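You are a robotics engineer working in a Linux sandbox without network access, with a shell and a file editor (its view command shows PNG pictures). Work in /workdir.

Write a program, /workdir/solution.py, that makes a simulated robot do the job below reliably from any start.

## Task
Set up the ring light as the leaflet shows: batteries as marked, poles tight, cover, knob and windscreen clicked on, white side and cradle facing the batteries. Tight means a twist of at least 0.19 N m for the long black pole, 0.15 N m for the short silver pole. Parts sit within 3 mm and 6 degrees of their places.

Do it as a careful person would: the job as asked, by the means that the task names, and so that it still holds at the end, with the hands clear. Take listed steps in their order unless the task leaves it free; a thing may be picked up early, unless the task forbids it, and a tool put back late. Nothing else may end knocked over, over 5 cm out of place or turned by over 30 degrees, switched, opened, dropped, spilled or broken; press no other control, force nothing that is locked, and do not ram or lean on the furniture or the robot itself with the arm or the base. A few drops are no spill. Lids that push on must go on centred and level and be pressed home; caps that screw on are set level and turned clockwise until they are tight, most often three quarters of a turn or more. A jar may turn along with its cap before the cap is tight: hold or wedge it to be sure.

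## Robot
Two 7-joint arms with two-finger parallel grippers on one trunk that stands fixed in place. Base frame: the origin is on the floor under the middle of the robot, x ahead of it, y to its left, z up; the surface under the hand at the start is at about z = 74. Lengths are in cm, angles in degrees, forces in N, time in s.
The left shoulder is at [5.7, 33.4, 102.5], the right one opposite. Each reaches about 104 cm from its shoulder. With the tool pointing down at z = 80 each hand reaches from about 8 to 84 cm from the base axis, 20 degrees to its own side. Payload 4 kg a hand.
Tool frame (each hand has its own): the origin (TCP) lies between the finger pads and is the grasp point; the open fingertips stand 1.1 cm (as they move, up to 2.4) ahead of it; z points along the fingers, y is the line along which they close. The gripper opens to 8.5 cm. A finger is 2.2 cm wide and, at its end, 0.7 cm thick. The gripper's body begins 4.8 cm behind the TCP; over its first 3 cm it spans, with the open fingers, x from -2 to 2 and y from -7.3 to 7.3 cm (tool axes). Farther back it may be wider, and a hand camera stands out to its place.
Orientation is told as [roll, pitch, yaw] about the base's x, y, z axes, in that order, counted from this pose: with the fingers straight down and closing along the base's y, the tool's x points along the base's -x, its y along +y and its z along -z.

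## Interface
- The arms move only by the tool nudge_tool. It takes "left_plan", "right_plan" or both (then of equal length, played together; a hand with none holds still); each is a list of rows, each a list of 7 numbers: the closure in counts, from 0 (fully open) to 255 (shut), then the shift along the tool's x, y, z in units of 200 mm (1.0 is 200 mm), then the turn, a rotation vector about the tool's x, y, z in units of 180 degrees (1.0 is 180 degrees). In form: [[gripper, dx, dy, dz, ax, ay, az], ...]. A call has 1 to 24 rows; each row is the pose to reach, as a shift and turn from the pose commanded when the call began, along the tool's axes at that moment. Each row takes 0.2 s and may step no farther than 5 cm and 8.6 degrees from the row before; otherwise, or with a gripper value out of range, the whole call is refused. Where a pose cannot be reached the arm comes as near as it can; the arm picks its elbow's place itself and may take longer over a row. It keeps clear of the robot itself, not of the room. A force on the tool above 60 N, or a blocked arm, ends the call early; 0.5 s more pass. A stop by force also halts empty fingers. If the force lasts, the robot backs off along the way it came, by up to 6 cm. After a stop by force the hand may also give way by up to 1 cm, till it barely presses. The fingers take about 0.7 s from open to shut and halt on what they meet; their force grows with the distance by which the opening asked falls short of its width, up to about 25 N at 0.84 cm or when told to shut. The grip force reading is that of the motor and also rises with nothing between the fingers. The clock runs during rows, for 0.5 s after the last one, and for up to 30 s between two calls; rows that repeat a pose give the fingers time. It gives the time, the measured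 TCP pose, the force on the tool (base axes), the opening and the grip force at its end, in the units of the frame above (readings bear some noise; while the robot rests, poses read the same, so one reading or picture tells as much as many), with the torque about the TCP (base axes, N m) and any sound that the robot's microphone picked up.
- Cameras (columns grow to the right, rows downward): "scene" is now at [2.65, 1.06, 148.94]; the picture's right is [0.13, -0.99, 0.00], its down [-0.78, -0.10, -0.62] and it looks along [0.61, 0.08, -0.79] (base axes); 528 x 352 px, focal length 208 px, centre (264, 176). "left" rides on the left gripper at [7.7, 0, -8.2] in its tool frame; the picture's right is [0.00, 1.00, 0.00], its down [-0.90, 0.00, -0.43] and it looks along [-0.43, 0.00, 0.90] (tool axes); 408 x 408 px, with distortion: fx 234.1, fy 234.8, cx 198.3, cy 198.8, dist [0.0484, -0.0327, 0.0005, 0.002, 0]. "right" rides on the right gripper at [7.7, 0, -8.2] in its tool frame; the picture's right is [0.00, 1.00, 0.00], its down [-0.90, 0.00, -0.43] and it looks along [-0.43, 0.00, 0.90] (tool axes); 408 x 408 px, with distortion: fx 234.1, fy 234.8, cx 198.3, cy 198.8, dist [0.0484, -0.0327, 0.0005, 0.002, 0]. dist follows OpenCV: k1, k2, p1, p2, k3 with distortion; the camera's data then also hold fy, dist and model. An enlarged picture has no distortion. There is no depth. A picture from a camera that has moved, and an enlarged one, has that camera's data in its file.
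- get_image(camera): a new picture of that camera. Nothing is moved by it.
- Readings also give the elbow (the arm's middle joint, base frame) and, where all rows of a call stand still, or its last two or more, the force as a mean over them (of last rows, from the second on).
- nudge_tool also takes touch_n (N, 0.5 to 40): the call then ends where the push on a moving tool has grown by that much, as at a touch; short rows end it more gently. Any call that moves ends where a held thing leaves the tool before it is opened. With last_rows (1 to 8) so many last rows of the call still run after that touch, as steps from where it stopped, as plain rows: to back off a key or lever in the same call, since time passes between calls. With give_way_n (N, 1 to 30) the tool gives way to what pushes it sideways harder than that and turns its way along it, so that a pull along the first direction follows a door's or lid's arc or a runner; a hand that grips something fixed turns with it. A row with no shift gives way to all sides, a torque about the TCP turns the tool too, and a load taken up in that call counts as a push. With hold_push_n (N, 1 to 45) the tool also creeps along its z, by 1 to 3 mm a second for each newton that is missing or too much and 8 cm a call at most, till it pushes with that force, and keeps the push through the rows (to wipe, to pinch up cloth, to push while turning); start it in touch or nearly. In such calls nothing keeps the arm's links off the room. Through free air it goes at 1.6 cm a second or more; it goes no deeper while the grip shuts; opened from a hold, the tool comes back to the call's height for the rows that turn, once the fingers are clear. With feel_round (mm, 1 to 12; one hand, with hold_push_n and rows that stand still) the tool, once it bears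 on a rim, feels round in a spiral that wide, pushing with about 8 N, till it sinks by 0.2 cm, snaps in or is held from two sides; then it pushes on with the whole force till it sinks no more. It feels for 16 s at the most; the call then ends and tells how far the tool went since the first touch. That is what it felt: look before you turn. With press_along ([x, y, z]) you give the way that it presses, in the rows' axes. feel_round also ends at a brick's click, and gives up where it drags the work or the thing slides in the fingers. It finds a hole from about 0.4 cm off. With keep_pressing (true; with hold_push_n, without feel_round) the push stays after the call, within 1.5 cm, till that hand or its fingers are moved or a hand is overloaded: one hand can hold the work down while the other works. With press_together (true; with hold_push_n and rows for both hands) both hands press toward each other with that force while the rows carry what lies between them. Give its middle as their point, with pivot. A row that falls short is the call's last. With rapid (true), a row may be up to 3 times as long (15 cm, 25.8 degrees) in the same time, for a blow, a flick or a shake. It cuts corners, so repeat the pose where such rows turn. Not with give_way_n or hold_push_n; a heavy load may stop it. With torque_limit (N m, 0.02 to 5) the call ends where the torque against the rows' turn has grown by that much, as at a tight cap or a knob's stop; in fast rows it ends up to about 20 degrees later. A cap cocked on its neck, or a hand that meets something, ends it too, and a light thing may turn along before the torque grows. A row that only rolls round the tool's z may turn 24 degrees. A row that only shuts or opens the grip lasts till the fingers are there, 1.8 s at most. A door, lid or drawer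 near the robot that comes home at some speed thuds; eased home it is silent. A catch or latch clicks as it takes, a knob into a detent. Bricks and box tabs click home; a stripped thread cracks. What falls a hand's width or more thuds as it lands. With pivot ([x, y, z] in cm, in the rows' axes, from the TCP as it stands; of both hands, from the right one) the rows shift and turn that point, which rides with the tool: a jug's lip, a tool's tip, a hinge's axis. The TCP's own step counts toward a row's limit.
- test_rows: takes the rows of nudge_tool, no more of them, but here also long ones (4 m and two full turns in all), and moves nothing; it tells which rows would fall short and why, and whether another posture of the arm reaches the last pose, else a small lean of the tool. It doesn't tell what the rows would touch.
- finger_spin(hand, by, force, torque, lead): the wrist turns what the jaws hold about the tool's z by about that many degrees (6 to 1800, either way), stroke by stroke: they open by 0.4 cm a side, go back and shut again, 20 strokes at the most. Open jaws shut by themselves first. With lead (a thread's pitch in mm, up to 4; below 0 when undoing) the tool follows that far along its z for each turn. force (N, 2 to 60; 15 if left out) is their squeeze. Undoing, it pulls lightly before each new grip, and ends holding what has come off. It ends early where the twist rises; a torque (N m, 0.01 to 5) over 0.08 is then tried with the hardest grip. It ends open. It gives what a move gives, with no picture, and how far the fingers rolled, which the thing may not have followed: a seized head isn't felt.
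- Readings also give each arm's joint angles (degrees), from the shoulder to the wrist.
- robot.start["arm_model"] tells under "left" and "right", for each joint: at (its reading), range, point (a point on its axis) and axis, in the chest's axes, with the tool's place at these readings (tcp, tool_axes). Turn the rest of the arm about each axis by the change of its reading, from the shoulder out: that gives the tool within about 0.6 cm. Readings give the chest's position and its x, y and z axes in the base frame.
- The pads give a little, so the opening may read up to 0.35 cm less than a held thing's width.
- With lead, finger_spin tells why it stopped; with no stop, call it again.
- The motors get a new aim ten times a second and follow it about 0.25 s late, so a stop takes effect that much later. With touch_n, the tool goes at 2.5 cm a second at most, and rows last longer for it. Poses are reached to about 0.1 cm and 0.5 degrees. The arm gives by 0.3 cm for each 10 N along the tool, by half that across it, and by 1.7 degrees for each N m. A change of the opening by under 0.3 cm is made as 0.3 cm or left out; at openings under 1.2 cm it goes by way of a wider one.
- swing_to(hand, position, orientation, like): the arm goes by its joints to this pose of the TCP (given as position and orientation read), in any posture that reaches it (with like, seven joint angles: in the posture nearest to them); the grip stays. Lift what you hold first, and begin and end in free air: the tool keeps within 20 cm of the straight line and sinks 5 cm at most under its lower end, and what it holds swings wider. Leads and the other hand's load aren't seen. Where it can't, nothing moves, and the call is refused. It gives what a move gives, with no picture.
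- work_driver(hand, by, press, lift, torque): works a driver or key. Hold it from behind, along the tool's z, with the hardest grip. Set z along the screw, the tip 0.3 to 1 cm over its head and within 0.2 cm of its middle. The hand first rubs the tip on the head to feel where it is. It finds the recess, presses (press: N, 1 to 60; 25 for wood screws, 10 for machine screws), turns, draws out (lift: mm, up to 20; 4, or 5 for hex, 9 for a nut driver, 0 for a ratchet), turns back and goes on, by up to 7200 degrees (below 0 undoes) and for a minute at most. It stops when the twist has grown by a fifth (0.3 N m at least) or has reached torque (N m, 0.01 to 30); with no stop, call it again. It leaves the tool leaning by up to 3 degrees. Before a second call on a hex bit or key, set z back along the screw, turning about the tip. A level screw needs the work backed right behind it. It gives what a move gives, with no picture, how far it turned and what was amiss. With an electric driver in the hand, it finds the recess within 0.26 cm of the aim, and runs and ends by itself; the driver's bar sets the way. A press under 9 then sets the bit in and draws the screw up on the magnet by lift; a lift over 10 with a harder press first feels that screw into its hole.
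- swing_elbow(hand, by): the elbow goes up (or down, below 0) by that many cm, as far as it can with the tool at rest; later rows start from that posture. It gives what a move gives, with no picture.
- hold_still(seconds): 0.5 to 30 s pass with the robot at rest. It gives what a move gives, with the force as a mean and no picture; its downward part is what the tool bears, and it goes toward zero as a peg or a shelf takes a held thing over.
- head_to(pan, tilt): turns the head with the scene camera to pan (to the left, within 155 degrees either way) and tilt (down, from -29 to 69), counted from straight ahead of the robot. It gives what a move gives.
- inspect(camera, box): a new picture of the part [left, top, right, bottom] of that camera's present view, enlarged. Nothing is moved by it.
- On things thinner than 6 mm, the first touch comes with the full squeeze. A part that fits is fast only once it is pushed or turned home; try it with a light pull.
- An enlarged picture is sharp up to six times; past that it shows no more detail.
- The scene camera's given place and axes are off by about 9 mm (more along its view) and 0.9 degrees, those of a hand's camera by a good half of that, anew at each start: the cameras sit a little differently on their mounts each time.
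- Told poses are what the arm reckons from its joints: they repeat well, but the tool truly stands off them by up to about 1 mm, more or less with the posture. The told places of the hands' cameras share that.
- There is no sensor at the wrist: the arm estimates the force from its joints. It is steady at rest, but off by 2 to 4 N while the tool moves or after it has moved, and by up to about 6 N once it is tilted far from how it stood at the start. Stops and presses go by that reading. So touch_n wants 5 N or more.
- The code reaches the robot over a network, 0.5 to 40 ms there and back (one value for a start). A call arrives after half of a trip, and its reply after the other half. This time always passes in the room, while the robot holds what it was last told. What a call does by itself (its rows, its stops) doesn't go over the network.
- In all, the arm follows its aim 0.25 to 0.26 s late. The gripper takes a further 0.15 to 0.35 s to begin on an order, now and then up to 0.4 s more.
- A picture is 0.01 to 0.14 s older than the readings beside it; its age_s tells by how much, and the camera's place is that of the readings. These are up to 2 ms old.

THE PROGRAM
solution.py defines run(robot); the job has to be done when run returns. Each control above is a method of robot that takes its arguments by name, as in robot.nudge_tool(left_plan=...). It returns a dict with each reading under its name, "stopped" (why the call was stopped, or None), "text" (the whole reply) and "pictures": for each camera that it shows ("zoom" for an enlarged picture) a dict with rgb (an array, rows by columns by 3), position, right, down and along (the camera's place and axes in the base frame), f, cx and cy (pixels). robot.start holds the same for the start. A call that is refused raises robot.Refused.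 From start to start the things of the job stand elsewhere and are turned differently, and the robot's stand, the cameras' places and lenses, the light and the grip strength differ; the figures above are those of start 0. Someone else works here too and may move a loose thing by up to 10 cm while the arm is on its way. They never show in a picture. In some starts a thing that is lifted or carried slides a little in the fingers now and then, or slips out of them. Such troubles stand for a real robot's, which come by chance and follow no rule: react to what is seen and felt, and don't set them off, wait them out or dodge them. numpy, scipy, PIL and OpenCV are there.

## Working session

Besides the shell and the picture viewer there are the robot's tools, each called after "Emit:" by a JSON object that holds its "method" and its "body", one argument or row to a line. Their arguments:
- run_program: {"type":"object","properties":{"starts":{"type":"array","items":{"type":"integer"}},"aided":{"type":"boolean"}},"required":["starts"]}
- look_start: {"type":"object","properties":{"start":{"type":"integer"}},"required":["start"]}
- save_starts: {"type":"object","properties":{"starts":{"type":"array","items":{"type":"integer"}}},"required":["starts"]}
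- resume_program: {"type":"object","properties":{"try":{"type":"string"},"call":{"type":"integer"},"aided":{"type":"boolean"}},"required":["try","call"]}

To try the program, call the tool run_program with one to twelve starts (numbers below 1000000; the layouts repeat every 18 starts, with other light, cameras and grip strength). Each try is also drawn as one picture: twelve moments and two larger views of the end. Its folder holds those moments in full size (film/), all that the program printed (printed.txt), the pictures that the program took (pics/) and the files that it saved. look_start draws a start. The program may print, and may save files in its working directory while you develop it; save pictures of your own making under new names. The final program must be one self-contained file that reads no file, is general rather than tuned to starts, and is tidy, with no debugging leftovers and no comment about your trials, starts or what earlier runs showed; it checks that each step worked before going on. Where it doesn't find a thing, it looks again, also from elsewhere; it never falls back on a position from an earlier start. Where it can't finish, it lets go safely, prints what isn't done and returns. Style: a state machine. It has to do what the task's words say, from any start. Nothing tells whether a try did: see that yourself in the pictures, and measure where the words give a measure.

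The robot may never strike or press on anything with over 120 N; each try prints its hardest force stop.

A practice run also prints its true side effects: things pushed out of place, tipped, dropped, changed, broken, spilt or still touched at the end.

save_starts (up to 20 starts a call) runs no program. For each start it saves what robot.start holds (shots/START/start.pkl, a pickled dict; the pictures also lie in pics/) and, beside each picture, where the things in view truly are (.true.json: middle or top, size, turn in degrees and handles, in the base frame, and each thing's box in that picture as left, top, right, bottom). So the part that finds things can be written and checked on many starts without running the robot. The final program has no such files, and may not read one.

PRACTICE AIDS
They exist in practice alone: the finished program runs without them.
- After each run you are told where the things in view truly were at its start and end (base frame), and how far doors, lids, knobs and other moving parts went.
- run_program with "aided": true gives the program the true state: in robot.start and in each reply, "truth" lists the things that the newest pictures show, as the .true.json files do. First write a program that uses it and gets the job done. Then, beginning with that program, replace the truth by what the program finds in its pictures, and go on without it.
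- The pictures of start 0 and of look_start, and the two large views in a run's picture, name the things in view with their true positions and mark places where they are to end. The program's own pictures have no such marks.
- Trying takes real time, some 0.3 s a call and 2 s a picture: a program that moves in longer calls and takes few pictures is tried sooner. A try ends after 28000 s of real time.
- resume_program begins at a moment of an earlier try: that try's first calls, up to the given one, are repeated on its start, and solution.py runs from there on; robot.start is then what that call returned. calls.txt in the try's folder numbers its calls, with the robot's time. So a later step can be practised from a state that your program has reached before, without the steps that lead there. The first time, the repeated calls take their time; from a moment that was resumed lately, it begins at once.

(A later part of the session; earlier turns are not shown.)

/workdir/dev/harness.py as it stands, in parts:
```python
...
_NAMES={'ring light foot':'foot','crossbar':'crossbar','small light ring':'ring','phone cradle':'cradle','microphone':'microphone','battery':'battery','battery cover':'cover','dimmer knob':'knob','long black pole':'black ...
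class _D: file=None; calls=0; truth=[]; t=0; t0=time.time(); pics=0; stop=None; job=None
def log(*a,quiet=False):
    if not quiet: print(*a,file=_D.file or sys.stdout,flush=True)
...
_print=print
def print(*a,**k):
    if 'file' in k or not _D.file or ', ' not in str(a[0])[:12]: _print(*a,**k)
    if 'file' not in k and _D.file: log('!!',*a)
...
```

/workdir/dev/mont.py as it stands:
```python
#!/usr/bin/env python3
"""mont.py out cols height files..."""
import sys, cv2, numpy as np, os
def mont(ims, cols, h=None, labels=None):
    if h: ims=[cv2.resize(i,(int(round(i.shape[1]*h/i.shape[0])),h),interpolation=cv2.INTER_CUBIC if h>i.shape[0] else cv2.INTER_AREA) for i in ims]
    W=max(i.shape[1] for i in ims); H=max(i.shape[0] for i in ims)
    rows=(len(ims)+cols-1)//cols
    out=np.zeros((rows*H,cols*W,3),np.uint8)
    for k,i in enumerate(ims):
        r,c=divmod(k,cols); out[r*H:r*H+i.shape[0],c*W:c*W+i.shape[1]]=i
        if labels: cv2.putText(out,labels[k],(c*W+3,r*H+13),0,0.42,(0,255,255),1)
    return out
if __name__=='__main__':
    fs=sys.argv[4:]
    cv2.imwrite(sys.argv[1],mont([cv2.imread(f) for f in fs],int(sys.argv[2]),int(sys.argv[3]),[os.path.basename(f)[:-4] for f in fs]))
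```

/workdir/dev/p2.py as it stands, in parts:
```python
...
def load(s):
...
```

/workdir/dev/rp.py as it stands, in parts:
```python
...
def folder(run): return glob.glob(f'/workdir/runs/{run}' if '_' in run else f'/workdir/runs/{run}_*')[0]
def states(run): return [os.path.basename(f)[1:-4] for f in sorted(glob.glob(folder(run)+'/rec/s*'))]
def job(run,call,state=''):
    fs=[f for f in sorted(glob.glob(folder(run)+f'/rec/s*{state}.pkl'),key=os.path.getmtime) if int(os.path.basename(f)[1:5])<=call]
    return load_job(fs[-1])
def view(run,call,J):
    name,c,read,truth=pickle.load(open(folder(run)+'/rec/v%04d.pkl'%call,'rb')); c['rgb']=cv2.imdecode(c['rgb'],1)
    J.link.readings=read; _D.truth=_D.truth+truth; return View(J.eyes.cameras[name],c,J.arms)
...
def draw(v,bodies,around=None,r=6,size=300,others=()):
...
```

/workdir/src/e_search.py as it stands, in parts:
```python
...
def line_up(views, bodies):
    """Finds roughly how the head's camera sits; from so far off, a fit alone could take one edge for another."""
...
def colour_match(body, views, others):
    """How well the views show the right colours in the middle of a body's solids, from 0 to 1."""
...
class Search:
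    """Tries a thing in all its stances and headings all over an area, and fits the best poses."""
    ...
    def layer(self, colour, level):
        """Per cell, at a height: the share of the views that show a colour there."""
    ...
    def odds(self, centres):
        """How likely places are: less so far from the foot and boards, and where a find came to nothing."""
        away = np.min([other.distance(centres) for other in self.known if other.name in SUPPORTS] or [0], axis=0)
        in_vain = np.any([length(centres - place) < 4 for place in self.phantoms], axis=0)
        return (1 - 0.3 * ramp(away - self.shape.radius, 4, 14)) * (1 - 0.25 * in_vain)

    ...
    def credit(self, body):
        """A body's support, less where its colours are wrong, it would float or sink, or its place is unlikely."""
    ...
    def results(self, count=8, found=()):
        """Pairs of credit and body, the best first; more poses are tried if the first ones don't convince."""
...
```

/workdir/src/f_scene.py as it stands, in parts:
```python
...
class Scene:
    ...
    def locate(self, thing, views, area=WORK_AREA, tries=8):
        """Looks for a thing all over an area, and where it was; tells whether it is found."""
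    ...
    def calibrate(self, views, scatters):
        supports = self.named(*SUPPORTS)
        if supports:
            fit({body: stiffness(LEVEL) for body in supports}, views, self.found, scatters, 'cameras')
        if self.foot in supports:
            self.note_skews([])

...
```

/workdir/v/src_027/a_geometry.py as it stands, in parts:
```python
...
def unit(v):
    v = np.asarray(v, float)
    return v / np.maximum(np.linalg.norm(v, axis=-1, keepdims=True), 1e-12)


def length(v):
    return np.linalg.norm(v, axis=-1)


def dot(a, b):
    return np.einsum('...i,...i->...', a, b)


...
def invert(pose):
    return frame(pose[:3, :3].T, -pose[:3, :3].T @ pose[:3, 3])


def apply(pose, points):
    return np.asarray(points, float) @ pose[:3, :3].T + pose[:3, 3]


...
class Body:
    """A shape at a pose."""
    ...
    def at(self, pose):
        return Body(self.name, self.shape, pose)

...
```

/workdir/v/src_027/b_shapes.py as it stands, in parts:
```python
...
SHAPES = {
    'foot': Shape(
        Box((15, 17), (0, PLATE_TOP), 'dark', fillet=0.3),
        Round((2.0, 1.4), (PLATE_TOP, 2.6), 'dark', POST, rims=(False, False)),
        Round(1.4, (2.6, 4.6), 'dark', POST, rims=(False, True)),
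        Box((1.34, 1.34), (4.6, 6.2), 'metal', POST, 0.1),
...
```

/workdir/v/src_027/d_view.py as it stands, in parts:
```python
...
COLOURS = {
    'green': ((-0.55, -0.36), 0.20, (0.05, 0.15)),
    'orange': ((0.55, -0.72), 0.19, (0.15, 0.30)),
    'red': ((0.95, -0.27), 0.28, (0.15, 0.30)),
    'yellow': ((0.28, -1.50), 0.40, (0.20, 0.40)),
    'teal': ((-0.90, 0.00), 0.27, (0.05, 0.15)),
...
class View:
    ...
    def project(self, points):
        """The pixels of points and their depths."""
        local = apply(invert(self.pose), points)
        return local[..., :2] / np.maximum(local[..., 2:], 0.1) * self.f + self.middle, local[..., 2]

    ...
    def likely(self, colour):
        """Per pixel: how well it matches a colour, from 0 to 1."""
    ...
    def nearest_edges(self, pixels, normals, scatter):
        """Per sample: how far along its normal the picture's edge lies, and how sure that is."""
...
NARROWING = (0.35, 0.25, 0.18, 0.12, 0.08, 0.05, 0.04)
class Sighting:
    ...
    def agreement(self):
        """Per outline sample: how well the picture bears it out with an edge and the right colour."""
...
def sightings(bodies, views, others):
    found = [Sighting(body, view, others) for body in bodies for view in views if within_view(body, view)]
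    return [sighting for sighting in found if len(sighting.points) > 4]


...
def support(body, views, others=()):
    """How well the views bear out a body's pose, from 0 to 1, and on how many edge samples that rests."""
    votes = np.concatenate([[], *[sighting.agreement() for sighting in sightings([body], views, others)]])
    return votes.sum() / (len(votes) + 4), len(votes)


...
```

```bash
cd /workdir && mkdir -p v/ds && cat > dev/w1.py <<'EOF'
"""collect true and false finds of drab parts in first surveys"""
exec(open('/workdir/dev/rp.py').read())
_D.file=open('/dev/null','w')
def first(run):
    end=int([s for s in states(run) if 'CHOOSE' in s][0][:4]); J=job(run,end,'CHOOSE'); sc=J.scene; _D.truth=[]
    vs=[view(run,c,J) for c in range(1,41) if c<=end and os.path.exists(folder(run)+'/rec/v%04d.pkl'%c)]
    if run in('024_start13','024_start15'): line_up([v for v in vs if v.camera.name=='scene'],sc.found); sc.calibrate(vs,(.5,.4,*NARROWING))
    if run=='028_start71':
        p=sc.things[-1]; sc.locate(p,vs,((76,-32),(84,-24)))
    return J,vs
if __name__=='__main__' and sys.argv[0].endswith('w1.py'):
  for run in sys.argv[1:]:
    run=os.path.basename(run); J,vs=first(run); sc=J.scene; out=[]
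    if sc.missing: _print(run,'missing',[t.name for t in sc.missing]); continue
    if _D.truth and max(min([length(t['centre']-p.centre) for t in _D.truth if _NAMES.get(t['name'])==p.name] or [0]) for p in sc.loose)>1.5: _print(run,'wrong'); continue
    for name in ('silver pole','microphone','black pole'):
        p=[t for t in sc.things if t.name==name][0]
        S=Search(name,vs,sc.found); res=[(c,b) for c,b in S.results() if length(b.centre-p.centre)>4]; keep=[]
        for c,b in res:
            if len(keep)<3 and all(length(b.centre-k.centre)>1 for k in keep): keep.append(b)
        out+=[(name,True,p.pose)]+[(name,False,b.pose) for b in keep]
    pickle.dump(out,open(f'v/ds/{run}.pkl','wb')); _print(run,flush=True)
EOF
(python dev/w1.py runs/028_* runs/026_* runs/023_start{1,17,4,8} > /tmp/a.txt 2>&1 & python dev/w1.py runs/025_* runs/024_* runs/022_start{12,16,2,5} > /tmp/b.txt 2>&1; wait; cat /tmp/a.txt /tmp/b.txt | tr '\n' ';')
```

```text
028_start38;028_start42;028_start45;028_start61;028_start67;028_start71;026_start20;026_start24;026_start31;026_start33;026_start34;026_start35;023_start1;023_start17 wrong;023_start4;023_start8;025_start13;025_start15;025_start20;025_start25;025_start27;025_start29;024_start10;024_start11;024_start13;024_start14;024_start15 wrong;024_start7;022_start12;022_start16;022_start2;022_start5;
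```

```bash
cd /workdir && sed -n '95,338p' src/a_geometry.py
```

```text
    return frame(np.column_stack([np.cross(y, z), y, z]), origin)


def apart(a, b, point=(0, 0, 0)):
    """How far two poses differ: the distance at a point of theirs, and the angle."""
    return length(apply(a, point) - apply(b, point)), length(turn_of(invert(a) @ b))


def line(start, goal, most_shift, most_turn):
    """Evenly spaced poses on the straight way to goal, without the start."""
    way, rotation = goal[:3, 3] - start[:3, 3], turn_of(invert(start) @ goal)
    count = int(max(length(way) / most_shift, length(rotation) / most_turn)) + 1
    return np.array([shift(*share * way) @ start @ turn(share * rotation)
                     for share in np.arange(1, count + 1) / count])


def spread(half, step, most=16):
    """Evenly spaced values within -half..half."""
    count = int(np.clip(round(2 * half / step + 0.013), 1, most))
    return half * ((np.arange(count) + 0.5) * 2 / count - 1)


def thinned(count, most):
    """At most so many evenly spaced indices."""
    return np.unique(np.linspace(0, count - 1, most).round().astype(int))


def edge_rows(points, tangent, face_a, face_b, radius):
    """Edge samples: point, tangent, the normals of the two faces and the edge's rounding."""
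    points = np.atleast_2d(points)
    columns = [np.broadcast_to(v, points.shape) for v in (points, tangent, face_a, face_b)]
    return np.hstack(columns + [np.full((len(points), 1), radius)])


def slab_span(origins, rays, half):
    """The range of ray parameters within -half..half, for each coordinate."""
    rays = np.where(np.abs(rays) < 1e-9, 1e-9, rays)
    a, b = (-half - origins) / rays, (half - origins) / rays
    return np.minimum(a, b), np.maximum(a, b)


class Box:
    """A block that is part of a shape, 'quiet' if its edges don't show; a 'hole' or 'print' has no height."""

    def __init__(self, size, z, colour, at=(0, 0), fillet=0.0, kind='edge'):
        self.half = np.array([size[0], size[1], z[1] - z[0]]) / 2
        self.pose = shift(*at, (z[0] + z[1]) / 2)
        self.inverse = invert(self.pose)
        self.colour, self.fillet, self.kind = colour, fillet, kind

    def edges(self):
        inner, rows, flat = self.half - self.fillet, [np.zeros((0, 13))], self.half[2] == 0
        for along in () if self.kind == 'quiet' else (0, 1) if flat else (0, 1, 2):
            i, j = sorted({0, 1, 2} - {along})
            for a, b in itertools.product((-1, 1), (1,) if flat else (-1, 1)):
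                tangent, face_a, face_b = np.eye(3)[along], a * np.eye(3)[i], b * np.eye(3)[j]
                points = np.outer(spread(inner[along], 0.4), tangent) + inner * (face_a + face_b)
                rows.append(edge_rows(points, tangent, face_a, face_b, self.fillet))
        return np.vstack(rows)

    def flanks(self):
        return np.zeros((0, 13))

    def pieces(self):
        """Sets of points whose convex hulls make up the solid."""
        return [CORNERS * self.half]

    def core(self):
        return np.array(list(itertools.product(*[spread(half, 3.0, 4) for half in self.half])))

    def distance(self, points):
        beyond = np.abs(apply(self.inverse, points)) - self.half
        return length(np.maximum(beyond, 0)) + np.minimum(beyond.max(axis=-1), 0)

    def hides(self, points, eye, margin):
        origins = apply(self.inverse, points)
        half = np.maximum(self.half + margin - 0.35 * self.fillet, 1e-3)
        near, far = slab_span(origins, apply(self.inverse, eye) - origins, half)
        return np.maximum(near.max(axis=-1), 0) < np.minimum(far.min(axis=-1), 1)


class Round:
    """A cylinder, cone or tube that is part of a shape; one of no height is the mouth of a hole."""

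    def __init__(self, radius, z, colour, at=(0, 0), fillet=(0.0, 0.0), pose=None, bore=0.0,
                 rims=(True, True)):
        self.radii = np.broadcast_to(radius, 2).astype(float)
        self.half = np.array([self.radii.max(), self.radii.max(), (z[1] - z[0]) / 2])
        self.pose = (frame() if pose is None else pose) @ shift(*at, (z[0] + z[1]) / 2)
        self.inverse = invert(self.pose)
        self.colour, self.fillet, self.bore, self.rims = colour, fillet, bore, rims
        self.kind = 'mouth' if z[0] == z[1] else 'edge'

    def edges(self):
        angles = np.pi * spread(1.0, 0.35 / (np.pi * self.radii.max()), 40)
        outward = np.column_stack([np.cos(angles), np.sin(angles), 0 * angles])
        tangent, rows = np.cross(EZ, outward), [np.zeros((0, 13))]
        for side, radius, fillet, shown in zip((-1, 1), self.radii, self.fillet, self.rims):
            if shown:
                points = outward * (radius - fillet) + side * (self.half[2] - fillet) * EZ
                rows.append(edge_rows(points, tangent, outward, side * EZ, fillet))
            if shown and self.bore:
                points = outward * (self.bore + fillet) + side * (self.half[2] - fillet) * EZ
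                rows.append(edge_rows(points, tangent, -outward, side * EZ, fillet))
        return np.vstack(rows)

    def flanks(self):
        """Samples on the axis; the outline lies one radius to either side of them."""
        half = self.half[2] - sum(self.fillet) / 2
        if self.bore or half < 0.15 or abs(self.radii[0] - self.radii[1]) > 0.3 * half:
            return np.zeros((0, 13))
        z = spread(half, 0.35) + (self.fillet[0] - self.fillet[1]) / 2
        rows = np.vstack([edge_rows(np.outer(z, EZ), side * EZ, 0 * EZ, 0 * EZ, 0.0) for side in (-1, 1)])
        rows[:, 12] = np.tile(np.interp(z, [-self.half[2], self.half[2]], self.radii), 2)
        return rows

    def pieces(self):
        angles = np.linspace(0, 2 * np.pi, 17)
        circle = np.column_stack([np.cos(angles), np.sin(angles), 0 * angles])
        if not self.bore:
            return [np.vstack([radius * circle + z * EZ for radius, z
                               in np.linspace((self.radii[0], -self.half[2]), (self.radii[1], self.half[2]), 5)])]
        rims = np.array([radius * circle + side * self.half[2] * EZ
                         for radius in (self.bore, self.half[0]) for side in (-1, 1)])
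        return [rims[:, index:index + 2].reshape(-1, 3) for index in range(16)]

    def core(self):
        if not self.bore:
            return np.outer(spread(self.half[2], 1.5), EZ)
        angles = np.pi * spread(1.0, 0.25)
        return (self.bore + self.half[0]) / 2 * np.column_stack([np.cos(angles), np.sin(angles), 0 * angles])

    def distance(self, points):
        local = apply(self.inverse, points)
        radial = length(local[..., :2])
        out = radial - self.half[0]
        if self.bore:
            out = np.maximum(out, self.bore - radial)
        up = np.abs(local[..., 2]) - self.half[2]
        return np.hypot(np.maximum(out, 0), np.maximum(up, 0)) + np.minimum(np.maximum(out, up), 0)

    def hides(self, points, eye, margin):
        origins = apply(self.inverse, points)
        rays = apply(self.inverse, eye) - origins
        margin -= 0.35 * max(self.fillet)
        near, far = slab_span(origins[..., 2], rays[..., 2], max(self.half[2] + margin, 1e-3))
        near, far = np.maximum(near, 0), np.minimum(far, 1)
        speed = dot(rays[..., :2], rays[..., :2]) + 1e-12
        middle = -dot(origins[..., :2], rays[..., :2]) / speed
        nearest = dot(origins[..., :2], origins[..., :2]) - middle ** 2 * speed

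        def reach(radius):
            return np.sqrt(np.maximum(radius ** 2 - nearest, 0) / speed)

        outer = reach(self.radii.min() + margin)
        near, far = np.maximum(near, middle - outer), np.minimum(far, middle + outer)
        if not self.bore:
            return near < far
        inner = reach(self.bore - margin)
        return (near < far) & ((near < middle - inner) | (far > middle + inner))


class Shape:
    """A rigid thing made of solids, with samples of the edges that a camera may see."""

    def __init__(self, *solids):
        self.all_solids = solids
        self.solids = [solid for solid in solids if solid.half[2] > 0]
        rows, colours, kinds = [], [], []
        for solid in solids:
            for part, kind in ((solid.edges(), solid.kind), (solid.flanks(), 'flank')):
                vectors = part[:, :12].reshape(-1, 4, 3) @ solid.pose[:3, :3].T
                vectors[:, 0] += solid.pose[:3, 3]
                rows.append(np.hstack([vectors.reshape(-1, 12), part[:, 12:]]))
                colours += [solid.colour] * len(part)
                kinds += [kind] * len(part)
        rows = np.vstack(rows)
        bare = self.distance(rows[:, :3]) > -rows[:, 12] - 0.03
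        self.rows, self.colours, self.kinds = rows[bare], np.array(colours)[bare], np.array(kinds)[bare]
        balls = self.rows[self.distance(self.rows[:, :3]) < 0.05 - self.rows[:, 12]][:, [0, 1, 2, 12]]
        self.balls = balls[thinned(len(balls), 160)]
        corners = np.vstack([apply(solid.pose, CORNERS * solid.half) for solid in solids])
        self.low, self.high = corners.min(axis=0), corners.max(axis=0)
        self.centre, self.radius = (self.low + self.high) / 2, length(self.high - self.low) / 2

    def distance(self, points):
        return np.min([solid.distance(points) for solid in self.solids], axis=0)

    def hides(self, points, eye, margin):
        return np.any([solid.hides(points, eye, margin) for solid in self.solids], axis=0)

    def edge_points(self, eye):
        """For all samples: the point seen from eye, its outward normal, and how it shows."""
        point, tangent, face_a, face_b = (self.rows[:, i:i + 3] for i in (0, 3, 6, 9))
        sight = unit(eye - point)
        a, b = dot(face_a, sight), dot(face_b, sight)
        flank, edge = self.kinds == 'flank', self.kinds == 'edge'
        normal = unit(np.cross(tangent, sight))
        outward = np.where(edge[:, None], face_a + face_b, face_a)
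        normal[dot(normal, outward) < 0] *= -1
        crease = edge & (a > 0) & (b > 0)
        offset = np.where(crease[:, None], unit(outward), normal)
        crease &= (self.rows[:, 12] < 0.09) & (np.minimum(a, b) > 0.15)
        outline = edge & (a * b < 0) | flank | np.isin(self.kinds, ('print', 'mouth')) & (b > 0.2)
        crease |= (self.kinds == 'hole') & (b > 0.2)
        side_on = np.abs(dot(tangent, sight)) < 0.95
        return point + self.rows[:, 12:] * offset, normal, outline & side_on, crease & side_on

    def visible_edges(self, eye):
        """The samples seen from eye: index, point, normal, and whether on the outline."""
        point, normal, outline, crease = self.edge_points(eye)
        index = np.flatnonzero(outline | crease)
        index = index[~self.hides(point[index], eye, -0.02)]
        return index, point[index], normal[index], outline[index]


class Body:
    """A shape at a pose."""

    def __init__(self, name, shape, pose=None):
        self.name, self.shape, self.pose = name, shape, pose

    @property
    def centre(self):
        return apply(self.pose, self.shape.centre)

    def at(self, pose):
        return Body(self.name, self.shape, pose)

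    def distance(self, points):
        return self.shape.distance(apply(invert(self.pose), points))

    def hides(self, points, eye, margin=0.1):
        rays = points - eye
        share = np.clip(dot(self.centre - eye, rays) / dot(rays, rays), 0, 1)
        hidden = length(eye + share[:, None] * rays - self.centre) < self.shape.radius + margin
        if hidden.any():
            inverse = invert(self.pose)
            hidden[hidden] = self.shape.hides(apply(inverse, points[hidden]), apply(inverse, eye), margin)
        return hidden


def placed_balls(body):
    return np.column_stack([apply(body.pose, body.shape.balls[:, :3]), body.shape.balls[:, 3]])
```

```bash
cd /workdir && cat > dev/w2.py <<'EOF'
exec(open('/workdir/dev/w1.py').read())
def feats(body,vs,others):
    rows=[]
    for s in sightings([body],vs,others):
        v=s.view; rel=invert(v.pose)@body.pose; local=apply(rel,s.points); across=np.cross(local,s.tangents@rel[:3,:3].T); scale=v.f/local[:,2:]
        px=local[:,:2]*scale+v.middle; n=unit(across[:,:2]); out=v.project(apply(body.pose,s.points+0.1*s.normals))[0]-px; n=n*np.sign(dot(n,out))[:,None]
        k=scale.mean(); sc=max(0.9,0.06*k); noise=max(0.8,0.035*k)
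        def edge(p,n=n):
            m,su=v.nearest_edges(p,n,sc); return np.minimum(su/0.7,1)*np.exp(-0.25*(m/noise)**2)
        d=max(3.5,0.4*k); t=n[:,::-1]*(-1,1)
        def samp(p): return cv2.remap(v.tone,p[:,None].astype(np.float32),None,cv2.INTER_LINEAR,borderMode=cv2.BORDER_REPLICATE)[:,0]
        def grad(p,u): return length(samp(p+u)-samp(p-u))/2
        gn=np.max([grad(px+o*noise*n,n) for o in(-1,0,1)],axis=0); gt=np.mean([grad(px+o*noise*n,t) for o in(-1,0,1)],axis=0)
        go=grad(px+d*n,n); gi=grad(px-d*n,n); git=np.mean([grad(px-o*d*n,t) for o in (1,1.5)],axis=0); got=grad(px+d*n,t)
        ins=v.project(apply(body.pose,s.points-0.27*s.normals))[0]
        col=np.zeros(len(px))
        for name in set(s.colours): col[s.colours==name]=v.at(v.likely(name),ins[s.colours==name])
        rgb=(samp(ins)**2-6)/v.camera.white; chroma=np.log(rgb[:,[0,2]]/rgb[:,1:2])
        flank=np.abs(s.tangents[:,2])>0.9
        rows.append(np.repeat(np.column_stack([edge(px),edge(px+d*n),edge(px-d*n),gn,gt,go,gi,git,got,col,chroma,rgb.max(axis=1),flank,np.full(len(px),k),np.full(len(px),len(rows))]),s.votes,axis=0))
    return np.vstack(rows) if rows else np.zeros((0,16))
data=[]
for f in sorted(glob.glob('v/ds/0*.pkl'))[int(sys.argv[1])::2]:
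    run=os.path.basename(f)[:-4]; J,vs=first(run); sc=J.scene
    for name,true,pose in pickle.load(open(f,'rb')):
        b=Body(name,SHAPES[name],pose); kn=[o for o in sc.found if not(true and o.name==name)]; S=Search.__new__(Search)
        S.name,S.shape,S.views,S.known,S.phantoms,S.perches=name,b.shape,vs,kn,(),()
        data.append(dict(run=run,name=name,true=true,at=b.centre,F=feats(b,vs,kn),credit=S.credit(b),support=support(b,vs,kn)[0],cm=colour_match(b,vs,kn),odds=S.odds(b.centre)))
pickle.dump(data,open('v/ds/F%s.pkl'%sys.argv[1],'wb'))
EOF
(python dev/w2.py 0 & python dev/w2.py 1; wait); cat > dev/w3.py <<'EOF'
import pickle,numpy as np
np.set_printoptions(precision=2,suppress=True,linewidth=200)
D=pickle.load(open('v/ds/F0.pkl','rb'))+pickle.load(open('v/ds/F1.pkl','rb'))
def ramp(x,a,b): return np.clip((x-a)/(b-a),0,1)
def report(title,fn,show=False):
    s=title.ljust(22)
    for name in ('silver pole','microphone','black pole'):
        R=[(fn(*d['F'].T).sum()/(len(d['F'])+4)*d['credit']/max(d['support'],1e-6),d) for d in D if d['name']==name]
        T=np.sort([r for r,d in R if d['true']]); F=-np.sort([-r for r,d in R if not d['true']])
        s+=' | T %s m%.2f F %s r%.2f'%(T[:3],np.median(T),F[[0,3,9]],T[:5].mean()/F[:8].mean())
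        if show: print(name,[(d['run'],d['at'].round().tolist(),round(r,2),len(d['F'])) for r,d in sorted(R,key=lambda x:-x[0]) if not d['true']][:8],'\n  true',[(d['run'],round(r,2),len(d['F']),round(d['cm'],2)) for r,d in sorted(R,key=lambda x:x[0]) if d['true']][:5])
    print(s)
def V(expr): return lambda e,eo,ei,gn,gt,go,gi,git,got,col,cr,cb,br,fl,k,vi: eval(expr,globals(),dict(locals(),C=0.3+0.7*col))
if __name__=='__main__':
    report('base',V('e*C'),True)
    for x in ['e*C*(1-.5*eo)','e*C*(1-eo)','e*C*ramp(gt/(gn+.01),.8,.3)','e*C*ramp(gt/(gn+.01),.6,.15)','e*C*ramp(go/(gn+.01),1,.3)','e*C*ramp(git,.6,.1)','e*C*ramp(git*fl,.4,.1)','e*C*gn/(gn+.2)','e*C*ramp(np.hypot(cr-.05,cb+.1),.6,.25)']:
        report(x,V(x))
EOF
python dev/w3.py
```

```text
silver pole [('025_start25', [74.0, 37.0, 75.0], np.float64(0.62), 353), ('026_start31', [83.0, 43.0, 75.0], np.float64(0.61), 221), ('026_start33', [72.0, 51.0, 78.0], np.float64(0.61), 359), ('028_start67', [83.0, 42.0, 75.0], np.float64(0.61), 260), ('028_start42', [86.0, 41.0, 75.0], np.float64(0.6), 463), ('028_start45', [77.0, 46.0, 75.0], np.float64(0.6), 187), ('026_start31', [81.0, 41.0, 78.0], np.float64(0.59), 219), ('026_start24', [81.0, 56.0, 75.0], np.float64(0.59), 427)] 
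  true [('028_start71', np.float64(0.57), 413, np.float64(0.94)), ('023_start4', np.float64(0.65), 434, np.float64(0.95)), ('026_start34', np.float64(0.66), 607, np.float64(0.96)), ('025_start15', np.float64(0.68), 280, np.float64(0.92)), ('028_start42', np.float64(0.68), 336, np.float64(0.96))]
microphone [('028_start71', [61.0, 10.0, 77.0], np.float64(0.45), 834), ('028_start45', [78.0, 46.0, 75.0], np.float64(0.45), 226), ('026_start35', [81.0, -26.0, 76.0], np.float64(0.44), 306), ('026_start31', [82.0, 43.0, 75.0], np.float64(0.44), 300), ('028_start71', [78.0, -27.0, 75.0], np.float64(0.44), 159), ('024_start11', [88.0, 46.0, 75.0], np.float64(0.44), 477), ('022_start12', [77.0, 56.0, 75.0], np.float64(0.44), 240), ('023_start4', [75.0, 43.0, 75.0], np.float64(0.43), 431)] 
  true [('025_start13', np.float64(0.61), 713, np.float64(0.78)), ('026_start31', np.float64(0.61), 820, np.float64(0.76)), ('028_start71', np.float64(0.61), 619, np.float64(0.81)), ('028_start67', np.float64(0.62), 734, np.float64(0.75)), ('025_start15', np.float64(0.63), 670, np.float64(0.83))]
black pole [('026_start33', [62.0, 44.0, 76.0], np.float64(0.44), 304), ('024_start14', [28.0, -62.0, 76.0], np.float64(0.44), 64), ('024_start14', [29.0, -61.0, 75.0], np.float64(0.42), 66), ('025_start27', [73.0, 36.0, 76.0], np.float64(0.41), 423), ('022_start5', [68.0, 52.0, 76.0], np.float64(0.41), 277), ('028_start45', [73.0, 34.0, 76.0], np.float64(0.41), 278), ('025_start25', [56.0, -1.0, 77.0], np.float64(0.4), 687), ('022_start12', [71.0, 59.0, 75.0], np.float64(0.4), 236)] 
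  true [('025_start25', np.float64(0.5), 540, np.float64(0.7)), ('024_start14', np.float64(0.5), 540, np.float64(0.7)), ('024_start7', np.float64(0.51), 566, np.float64(0.71)), ('024_start11', np.float64(0.52), 393, np.float64(0.72)), ('022_start16', np.float64(0.52), 641, np.float64(0.74))]
base                   | T [0.57 0.65 0.66] m0.73 F [0.62 0.61 0.58] r1.07 | T [0.61 0.61 0.61] m0.67 F [0.45 0.44 0.43] r1.39 | T [0.5  0.5  0.51] m0.77 F [0.44 0.41 0.39] r1.23
e*C*(1-.5*eo)          | T [0.43 0.5  0.54] m0.62 F [0.51 0.48 0.46] r1.05 | T [0.52 0.52 0.53] m0.57 F [0.36 0.36 0.35] r1.48 | T [0.42 0.43 0.43] m0.64 F [0.4  0.36 0.33] r1.21
e*C*(1-eo)             | T [0.29 0.36 0.39] m0.51 F [0.41 0.38 0.37] r0.97 | T [0.42 0.43 0.43] m0.47 F [0.31 0.28 0.27] r1.53 | T [0.34 0.34 0.36] m0.50 F [0.36 0.3  0.27] r1.16
e*C*ramp(gt/(gn+.01),.8,.3) | T [0.3  0.45 0.46] m0.54 F [0.43 0.39 0.35] r1.13 | T [0.48 0.49 0.49] m0.55 F [0.31 0.29 0.28] r1.71 | T [0.44 0.44 0.45] m0.69 F [0.37 0.34 0.26] r1.36
e*C*ramp(gt/(gn+.01),.6,.15) | T [0.2  0.33 0.36] m0.43 F [0.35 0.33 0.29] r1.03 | T [0.41 0.42 0.42] m0.47 F [0.27 0.25 0.23] r1.70 | T [0.4  0.41 0.41] m0.62 F [0.35 0.31 0.24] r1.41
e*C*ramp(go/(gn+.01),1,.3) | T [0.37 0.47 0.5 ] m0.59 F [0.5  0.45 0.4 ] r1.06 | T [0.51 0.52 0.53] m0.58 F [0.34 0.31 0.29] r1.66 | T [0.45 0.46 0.46] m0.67 F [0.42 0.35 0.28] r1.31
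e*C*ramp(git,.6,.1)    | T [0.13 0.26 0.28] m0.37 F [0.39 0.36 0.28] r0.74 | T [0.26 0.28 0.28] m0.40 F [0.31 0.3  0.26] r0.96 | T [0.27 0.27 0.27] m0.46 F [0.28 0.27 0.26] r1.01
e*C*ramp(git*fl,.4,.1) | T [0.23 0.47 0.47] m0.50 F [0.43 0.4  0.35] r1.07 | T [0.46 0.47 0.47] m0.51 F [0.37 0.35 0.33] r1.34 | T [0.35 0.35 0.35] m0.58 F [0.33 0.31 0.29] r1.14
e*C*gn/(gn+.2)         | T [0.46 0.5  0.54] m0.59 F [0.51 0.5  0.48] r1.04 | T [0.53 0.53 0.53] m0.58 F [0.38 0.36 0.36] r1.44 | T [0.45 0.45 0.46] m0.69 F [0.39 0.36 0.33] r1.29
e*C*ramp(np.hypot(cr-.05,cb+.1),.6,.25) | T [0.55 0.65 0.66] m0.72 F [0.61 0.59 0.57] r1.08 | T [0.55 0.58 0.58] m0.66 F [0.45 0.44 0.43] r1.32 | T [0.47 0.48 0.49] m0.77 F [0.44 0.41 0.39] r1.17
```

```bash
cd /workdir && cat > dev/w4.py <<'EOF'
exec(open('/workdir/dev/w1.py').read())
ims=[]
for run,k in (('025_start25',1),('026_start33',1),('028_start45',1),('028_start71',0)):
    J,vs=first(run); name,true,pose=pickle.load(open(f'v/ds/{run}.pkl','rb'))[k]; b=Body(name,SHAPES[name],pose); kn=[o for o in J.scene.found if o.name!=name]
    ss=sightings([b],vs,kn); _print(run,len(ss),colour_match(b,vs,kn))
    for s in (ss*5)[:5]:
        v=s.view; im=draw(v,[],b.centre,6,260); p,z=v.project(b.centre); w=6*v.f/z; k=130/w; o=p-w
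        for u,a in zip((v.project(apply(b.pose,np.repeat(s.points,s.votes,axis=0)))[0]-o)*k,s.agreement()): cv2.circle(im,(int(u[0]*16),int(u[1]*16)),20,(0,int(255*a),int(255*(1-a))),-1,cv2.LINE_AA,4)
        ims.append(im)
cv2.imwrite('v/a.png',mont(ims,5))
EOF
python dev/w4.py
```

```text
025_start25 6 0.9529933643341064
026_start33 7 0.935859532267959
028_start45 4 0.9462131445224469
028_start71 7 0.9438647429148356
```

View /workdir/v/a.png

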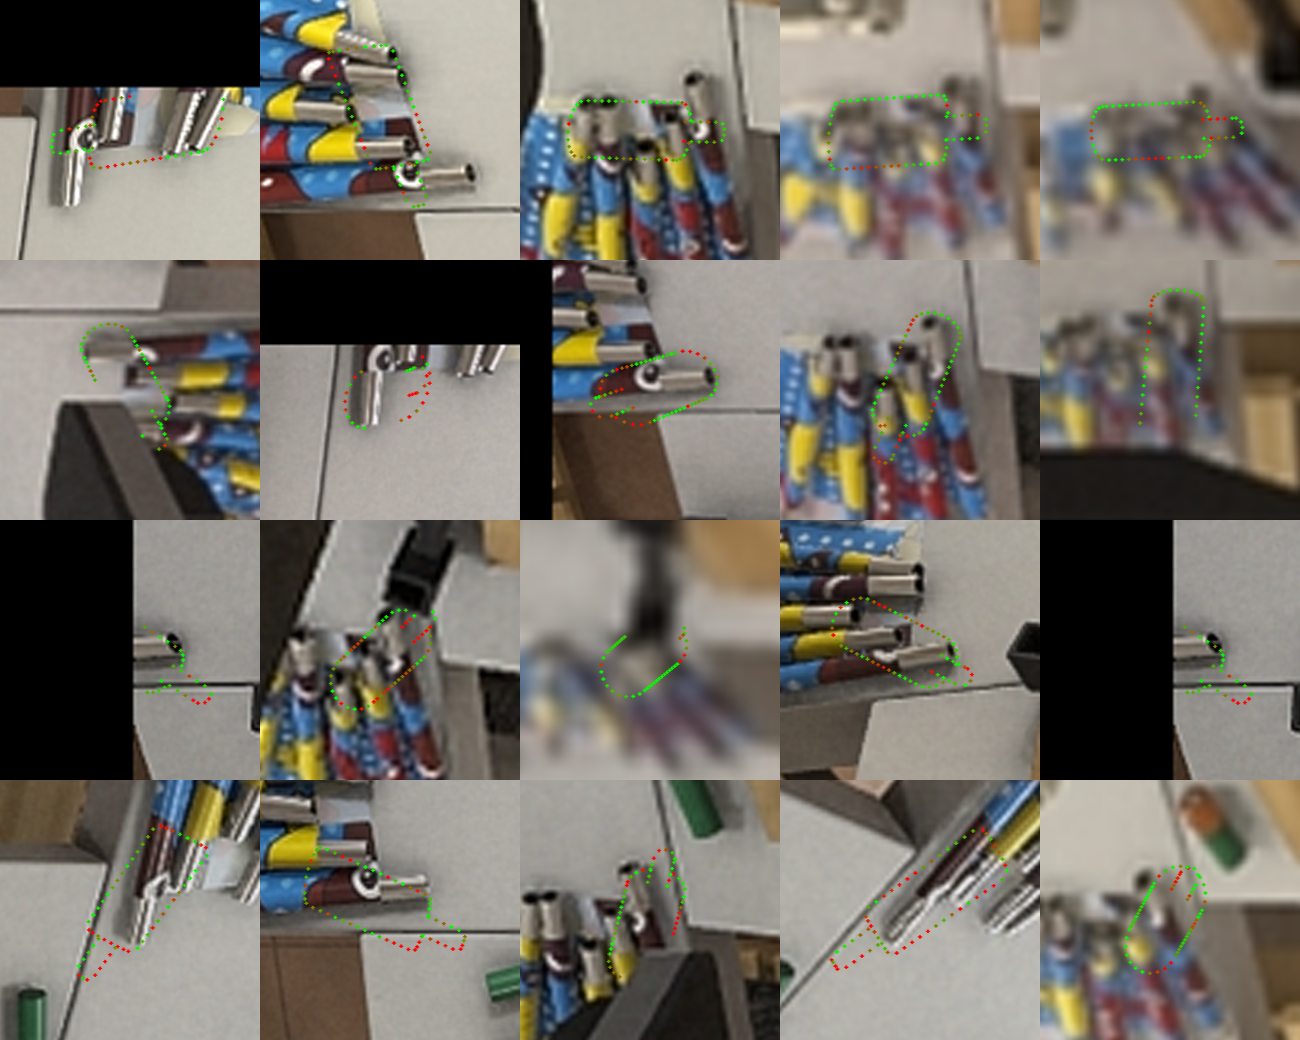

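```bash
cd /workdir && cat > dev/w5.py <<'EOF'
exec(open('/workdir/dev/w1.py').read())
COLOURS['blue']=((-0.5,0.38),0.2,(0.3,0.5))
out=[]
for f in sorted(glob.glob('v/ds/0*.pkl'))[int(sys.argv[1])::2]:
    run=os.path.basename(f)[:-4]; J,vs=first(run); sc=J.scene
    S=Search('silver pole',vs,[o for o in sc.found if o.name!='silver pole']); L=S.layer('blue',1); B=cv2.GaussianBlur(L,(0,0),4)
    if run in('028_start71','025_start25'):
        cv2.imwrite('v/%s.png'%run,cv2.resize(np.vstack([L[::-1,::-1]*255,B[::-1,::-1]*255*5]),None,fx=3,fy=3))
        rgb=np.vstack([((v.tone**2-6)/v.camera.white).reshape(-1,3) for v in vs]); ch=np.log(rgb[:,[0,2]]/rgb[:,1:2]); m=(ch[:,1]>.25)&(ch[:,0]<-.2)&(rgb.max(1)>.4)
        _print(np.percentile(np.column_stack([ch,rgb.max(1)])[m],[10,50,90],axis=0))
    at=lambda c: B[tuple(np.clip(np.rint((c-S.corner)[:2]/S.cell).astype(int),0,S.counts-1))]
    for name,true,pose in pickle.load(open(f,'rb')): out.append(at(Body(name,SHAPES[name],pose).centre))
    _print(run,np.array([at(p.centre) for p in sc.loose])*100)
D=pickle.load(open('v/ds/F%s.pkl'%sys.argv[1],'rb'))
for d,b in zip(D,out): d['blue']=b
pickle.dump(D,open('v/ds/F%s.pkl'%sys.argv[1],'wb'))
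EOF
(python dev/w5.py 0 > /tmp/a.txt & python dev/w5.py 1 > /tmp/b.txt; wait); cat /tmp/a.txt /tmp/b.txt; python - <<'EOF'
exec(open('/workdir/dev/w3.py').read().split("if __name__")[0])
for name in ('silver pole','microphone','black pole'):
    print(name,[(round(float(d['credit']),2),round(float(d['blue']),3),d['at'][:2].round().astype(int).tolist()) for d in sorted(D,key=lambda d:-d['credit']) if d['name']==name and not d['true'] and d['blue']<.04][:14])
EOF
```

```text
022_start12 [0.04 0.02 0.01 0.1  0.35 0.32 0.4  0.42 0.38 0.51 0.   0.02]
022_start2 [0.02 0.03 0.02 0.   0.22 0.34 0.18 0.02 0.55 0.36 0.32 0.19]
023_start1 [0.04 0.01 0.02 0.04 0.01 0.   0.2  0.36 0.37 0.44 0.48 0.02]
023_start8 [0.02 0.01 0.02 0.02 0.   0.33 0.36 0.01 0.02 0.09 0.4  0.27]
024_start11 [0.01 0.01 0.04 0.01 0.   0.23 0.   0.01 0.46 0.   0.44 0.32]
024_start14 [0.02 0.01 0.3  0.05 0.3  0.   0.23 0.   0.17 0.01 0.43 0.23]
025_start13 [0.04 0.01 0.02 0.06 0.28 0.34 0.48 0.   0.25 0.49 0.03 0.39]
025_start20 [0.02 0.03 0.03 0.   0.24 0.4  0.24 0.02 0.63 0.33 0.35 0.19]
025_start27 [0.02 0.01 0.24 0.12 0.17 0.23 0.08 0.   0.02 0.37 0.58 0.55]
026_start20 [0.02 0.03 0.03 0.   0.25 0.4  0.02 0.25 0.64 0.34 0.36 0.19]
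026_start31 [0.03 0.02 0.02 0.05 0.27 0.31 0.22 0.43 0.   0.5  0.03 0.38]
026_start34 [0.02 0.01 0.01 0.01 0.37 0.13 0.   0.3  0.4  0.   0.47 0.55]
028_start38 [0.02 0.03 0.03 0.   0.22 0.34 0.24 0.02 0.58 0.32 0.31 0.18]
028_start45 [0.02 0.01 0.25 0.13 0.17 0.27 0.09 0.   0.02 0.42 0.64 0.6 ]
028_start67 [0.03 0.01 0.02 0.05 0.25 0.3  0.22 0.42 0.   0.48 0.02 0.39]
022_start16 [0.02 0.01 0.01 0.01 0.29 0.12 0.28 0.   0.36 0.   0.39 0.49]
022_start5 [0.02 0.01 0.04 0.09 0.32 0.   0.08 0.   0.35 0.26 0.32 0.43]
023_start4 [0.02 0.01 0.02 0.08 0.   0.   0.45 0.02 0.28 0.02 0.52 0.7 ]
024_start10 [0.02 0.01 0.03 0.01 0.02 0.   0.54 0.34 0.41 0.42 0.31 0.32]
024_start13 [0.03 0.02 0.02 0.06 0.28 0.34 0.   0.25 0.49 0.48 0.03 0.39]
024_start7 [0.02 0.02 0.03 0.04 0.08 0.25 0.08 0.   0.   0.   0.57 0.11]
025_start15 [0.02 0.02 0.06 0.02 0.26 0.3  0.41 0.13 0.38 0.41 0.04 0.03]
[[-0.76  0.28  1.  ]
 [-0.48  0.35  1.25]
 [-0.28  0.43  1.37]]
025_start25 [0.02 0.01 0.03 0.03 0.08 0.26 0.   0.   0.08 0.   0.54 0.1 ]
025_start29 [0.02 0.01 0.03 0.01 0.   0.25 0.   0.01 0.41 0.   0.47 0.36]
026_start24 [0.02 0.01 0.03 0.05 0.   0.27 0.   0.34 0.4  0.   0.11 0.65]
026_start33 [0.02 0.02 0.05 0.02 0.24 0.26 0.11 0.33 0.31 0.42 0.04 0.03]
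026_start35 [0.01 0.01 0.03 0.04 0.   0.23 0.   0.45 0.43 0.39 0.   0.56]
028_start42 [0.02 0.02 0.03 0.04 0.   0.23 0.   0.3  0.34 0.   0.1  0.57]
028_start61 [0.03 0.02 0.03 0.04 0.08 0.27 0.   0.   0.09 0.   0.62 0.11]
[[-0.71  0.27  0.76]
 [-0.4   0.33  1.22]
 [-0.26  0.43  1.36]]
028_start71 [0.01 0.01 0.03 0.04 0.   0.25 0.   0.53 0.49 0.33 0.   1.09]
silver pole [(0.62, 0.023, [74, 37]), (0.61, 0.014, [83, 43]), (0.61, 0.009, [72, 51]), (0.61, 0.012, [83, 42]), (0.6, 0.014, [86, 41]), (0.6, 0.008, [77, 46]), (0.59, 0.008, [81, 41]), (0.59, 0.01, [81, 56]), (0.58, 0.011, [72, 36]), (0.58, 0.012, [78, 57]), (0.57, 0.02, [74, 37]), (0.57, 0.018, [83, 43]), (0.57, 0.01, [86, 41]), (0.57, 0.021, [73, 43])]
microphone [(0.45, 0.004, [61, 10]), (0.45, 0.008, [78, 46]), (0.44, 0.005, [81, -26]), (0.44, 0.014, [82, 43]), (0.44, 0.003, [78, -27]), (0.44, 0.011, [88, 46]), (0.44, 0.009, [77, 56]), (0.43, 0.024, [75, 43]), (0.43, 0.004, [81, -26]), (0.43, 0.014, [72, 51]), (0.42, 0.02, [78, 58]), (0.42, 0.008, [78, 44]), (0.42, 0.034, [84, 58]), (0.42, 0.019, [90, 47])]
black pole [(0.44, 0.002, [62, 44]), (0.44, 0.0, [28, -62]), (0.42, 0.0, [29, -61]), (0.41, 0.003, [73, 36]), (0.41, 0.004, [68, 52]), (0.41, 0.004, [73, 34]), (0.4, 0.004, [56, -1]), (0.4, 0.004, [71, 59]), (0.4, 0.004, [62, 46]), (0.39, 0.003, [72, 35]), (0.38, 0.004, [67, 52]), (0.37, 0.003, [78, -27]), (0.37, 0.003, [54, -2]), (0.37, 0.004, [63, 48])][ WARN:0@5.276] global loadsave.cpp:1063 imwrite_ Unsupported depth image for selected encoder is fallbacked to CV_8U.
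```

```bash
cd /workdir && sed -i "s/^COLOURS\['blue'\].*/COLOURS['blue']=((-0.6,0.38),0.2,(0.3,0.5))/; s/B=cv2.GaussianBlur(L,(0,0),4)/B=cv2.distanceTransform((L<0.15).astype(np.uint8),cv2.DIST_L2,3)*S.cell\/100/; s/B\[::-1,::-1\]\*255\*5/B[::-1,::-1]*2500/" dev/w5.py && (python dev/w5.py 0 > /tmp/a.txt & python dev/w5.py 1 > /tmp/b.txt; wait) 2>/dev/null; cat /tmp/a.txt /tmp/b.txt | grep ^0 | awk '{print $1,$(NF-2),$(NF-1),$NF}' | tr '\n' ' '; python - <<'EOF'
exec(open('/workdir/dev/w3.py').read().split("if __name__")[0])
print(np.sort([d['blue']*100 for d in D if d['true']])[:12])
for name in ('silver pole','microphone','black pole'):
    print(name,[(round(float(d['credit']),2),round(float(d['blue'])*100,1),d['at'][:2].round().astype(int).tolist()) for d in sorted(D,key=lambda d:-d['credit']) if d['name']==name and not d['true'] and d['blue']>.025][:14])
EOF
python dev/mont.py v/a.png 2 600 v/028_start71.png v/025_start25.png
```

```text
022_start12 27.28 24.47 32.57] 022_start2 19.75 24.11 33.82] 023_start1 17.06 19.1 25.58] 023_start8 22.73 22.2 28.16] 024_start11 25.22 23.44 26.15] 024_start14 29.13 19.58 32.53] 025_start13 29.09 29.73 24.87] 025_start20 19.28 23.44 33.82] 025_start27 23.94 14.02 20.75] 026_start20 19.6 23.44 33.82] 026_start31 29.34 24.03 19.18] 026_start34 32.4 19.58 37.02] 028_start38 19.6 23.44 33.82] 028_start45 23.23 13.6 20.67] 028_start67 29.34 24.61 19.75] 022_start16 34.73 19.58 39.35] 022_start5 35.89 20.29 27.03] 023_start4 24.65 18.05 22.29] 024_start10 17.94 38.77 27.95] 024_start13 29.09 29.73 24.87] 024_start7 29.13 14.44 23.98] 025_start15 17.83 28.19 27.66] 025_start25 28.89 14.19 23.98] 025_start29 26.59 25.9 ] 026_start24 27.84 35.04 18.28] 026_start33 16.41 28.02 23.65] 026_start35 17.69 31.1 15.49] 028_start42 28.41 35.04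 18.28] 028_start61 28.89 14.19 23.73] 028_start71 17.94 30.63 4.26] [ 4.26 13.6  14.02 14.19 14.19 14.44 15.49 16.41 17.06 17.69 17.83 17.94]
silver pole [(0.61, 3.9, [83, 43]), (0.61, 5.2, [72, 51]), (0.61, 4.2, [83, 42]), (0.6, 4.8, [86, 41]), (0.6, 4.6, [77, 46]), (0.59, 5.4, [81, 41]), (0.59, 4.8, [81, 56]), (0.58, 4.0, [72, 36]), (0.58, 4.5, [78, 57]), (0.57, 3.6, [74, 37]), (0.57, 3.4, [83, 43]), (0.57, 5.3, [86, 41]), (0.57, 3.4, [73, 43]), (0.57, 6.0, [81, 50])]
microphone [(0.45, 29.5, [61, 10]), (0.45, 4.8, [78, 46]), (0.44, 17.0, [81, -26]), (0.44, 3.4, [82, 43]), (0.44, 17.9, [78, -27]), (0.44, 4.3, [88, 46]), (0.44, 4.8, [77, 56]), (0.43, 4.1, [75, 43]), (0.43, 17.2, [81, -26]), (0.43, 4.3, [72, 51]), (0.42, 3.6, [78, 58]), (0.42, 4.4, [78, 44]), (0.42, 4.1, [90, 47]), (0.42, 3.0, [79, 49])]
black pole [(0.44, 15.2, [62, 44]), (0.44, 53.7, [28, -62]), (0.42, 52.6, [29, -61]), (0.41, 14.4, [73, 36]), (0.41, 11.3, [68, 52]), (0.41, 14.5, [73, 34]), (0.4, 21.9, [56, -1]), (0.4, 5.6, [71, 59]), (0.4, 12.9, [62, 46]), (0.39, 13.9, [72, 35]), (0.38, 12.1, [67, 52]), (0.37, 17.6, [78, -27]), (0.37, 23.8, [54, -2]), (0.37, 11.3, [63, 48])]
```

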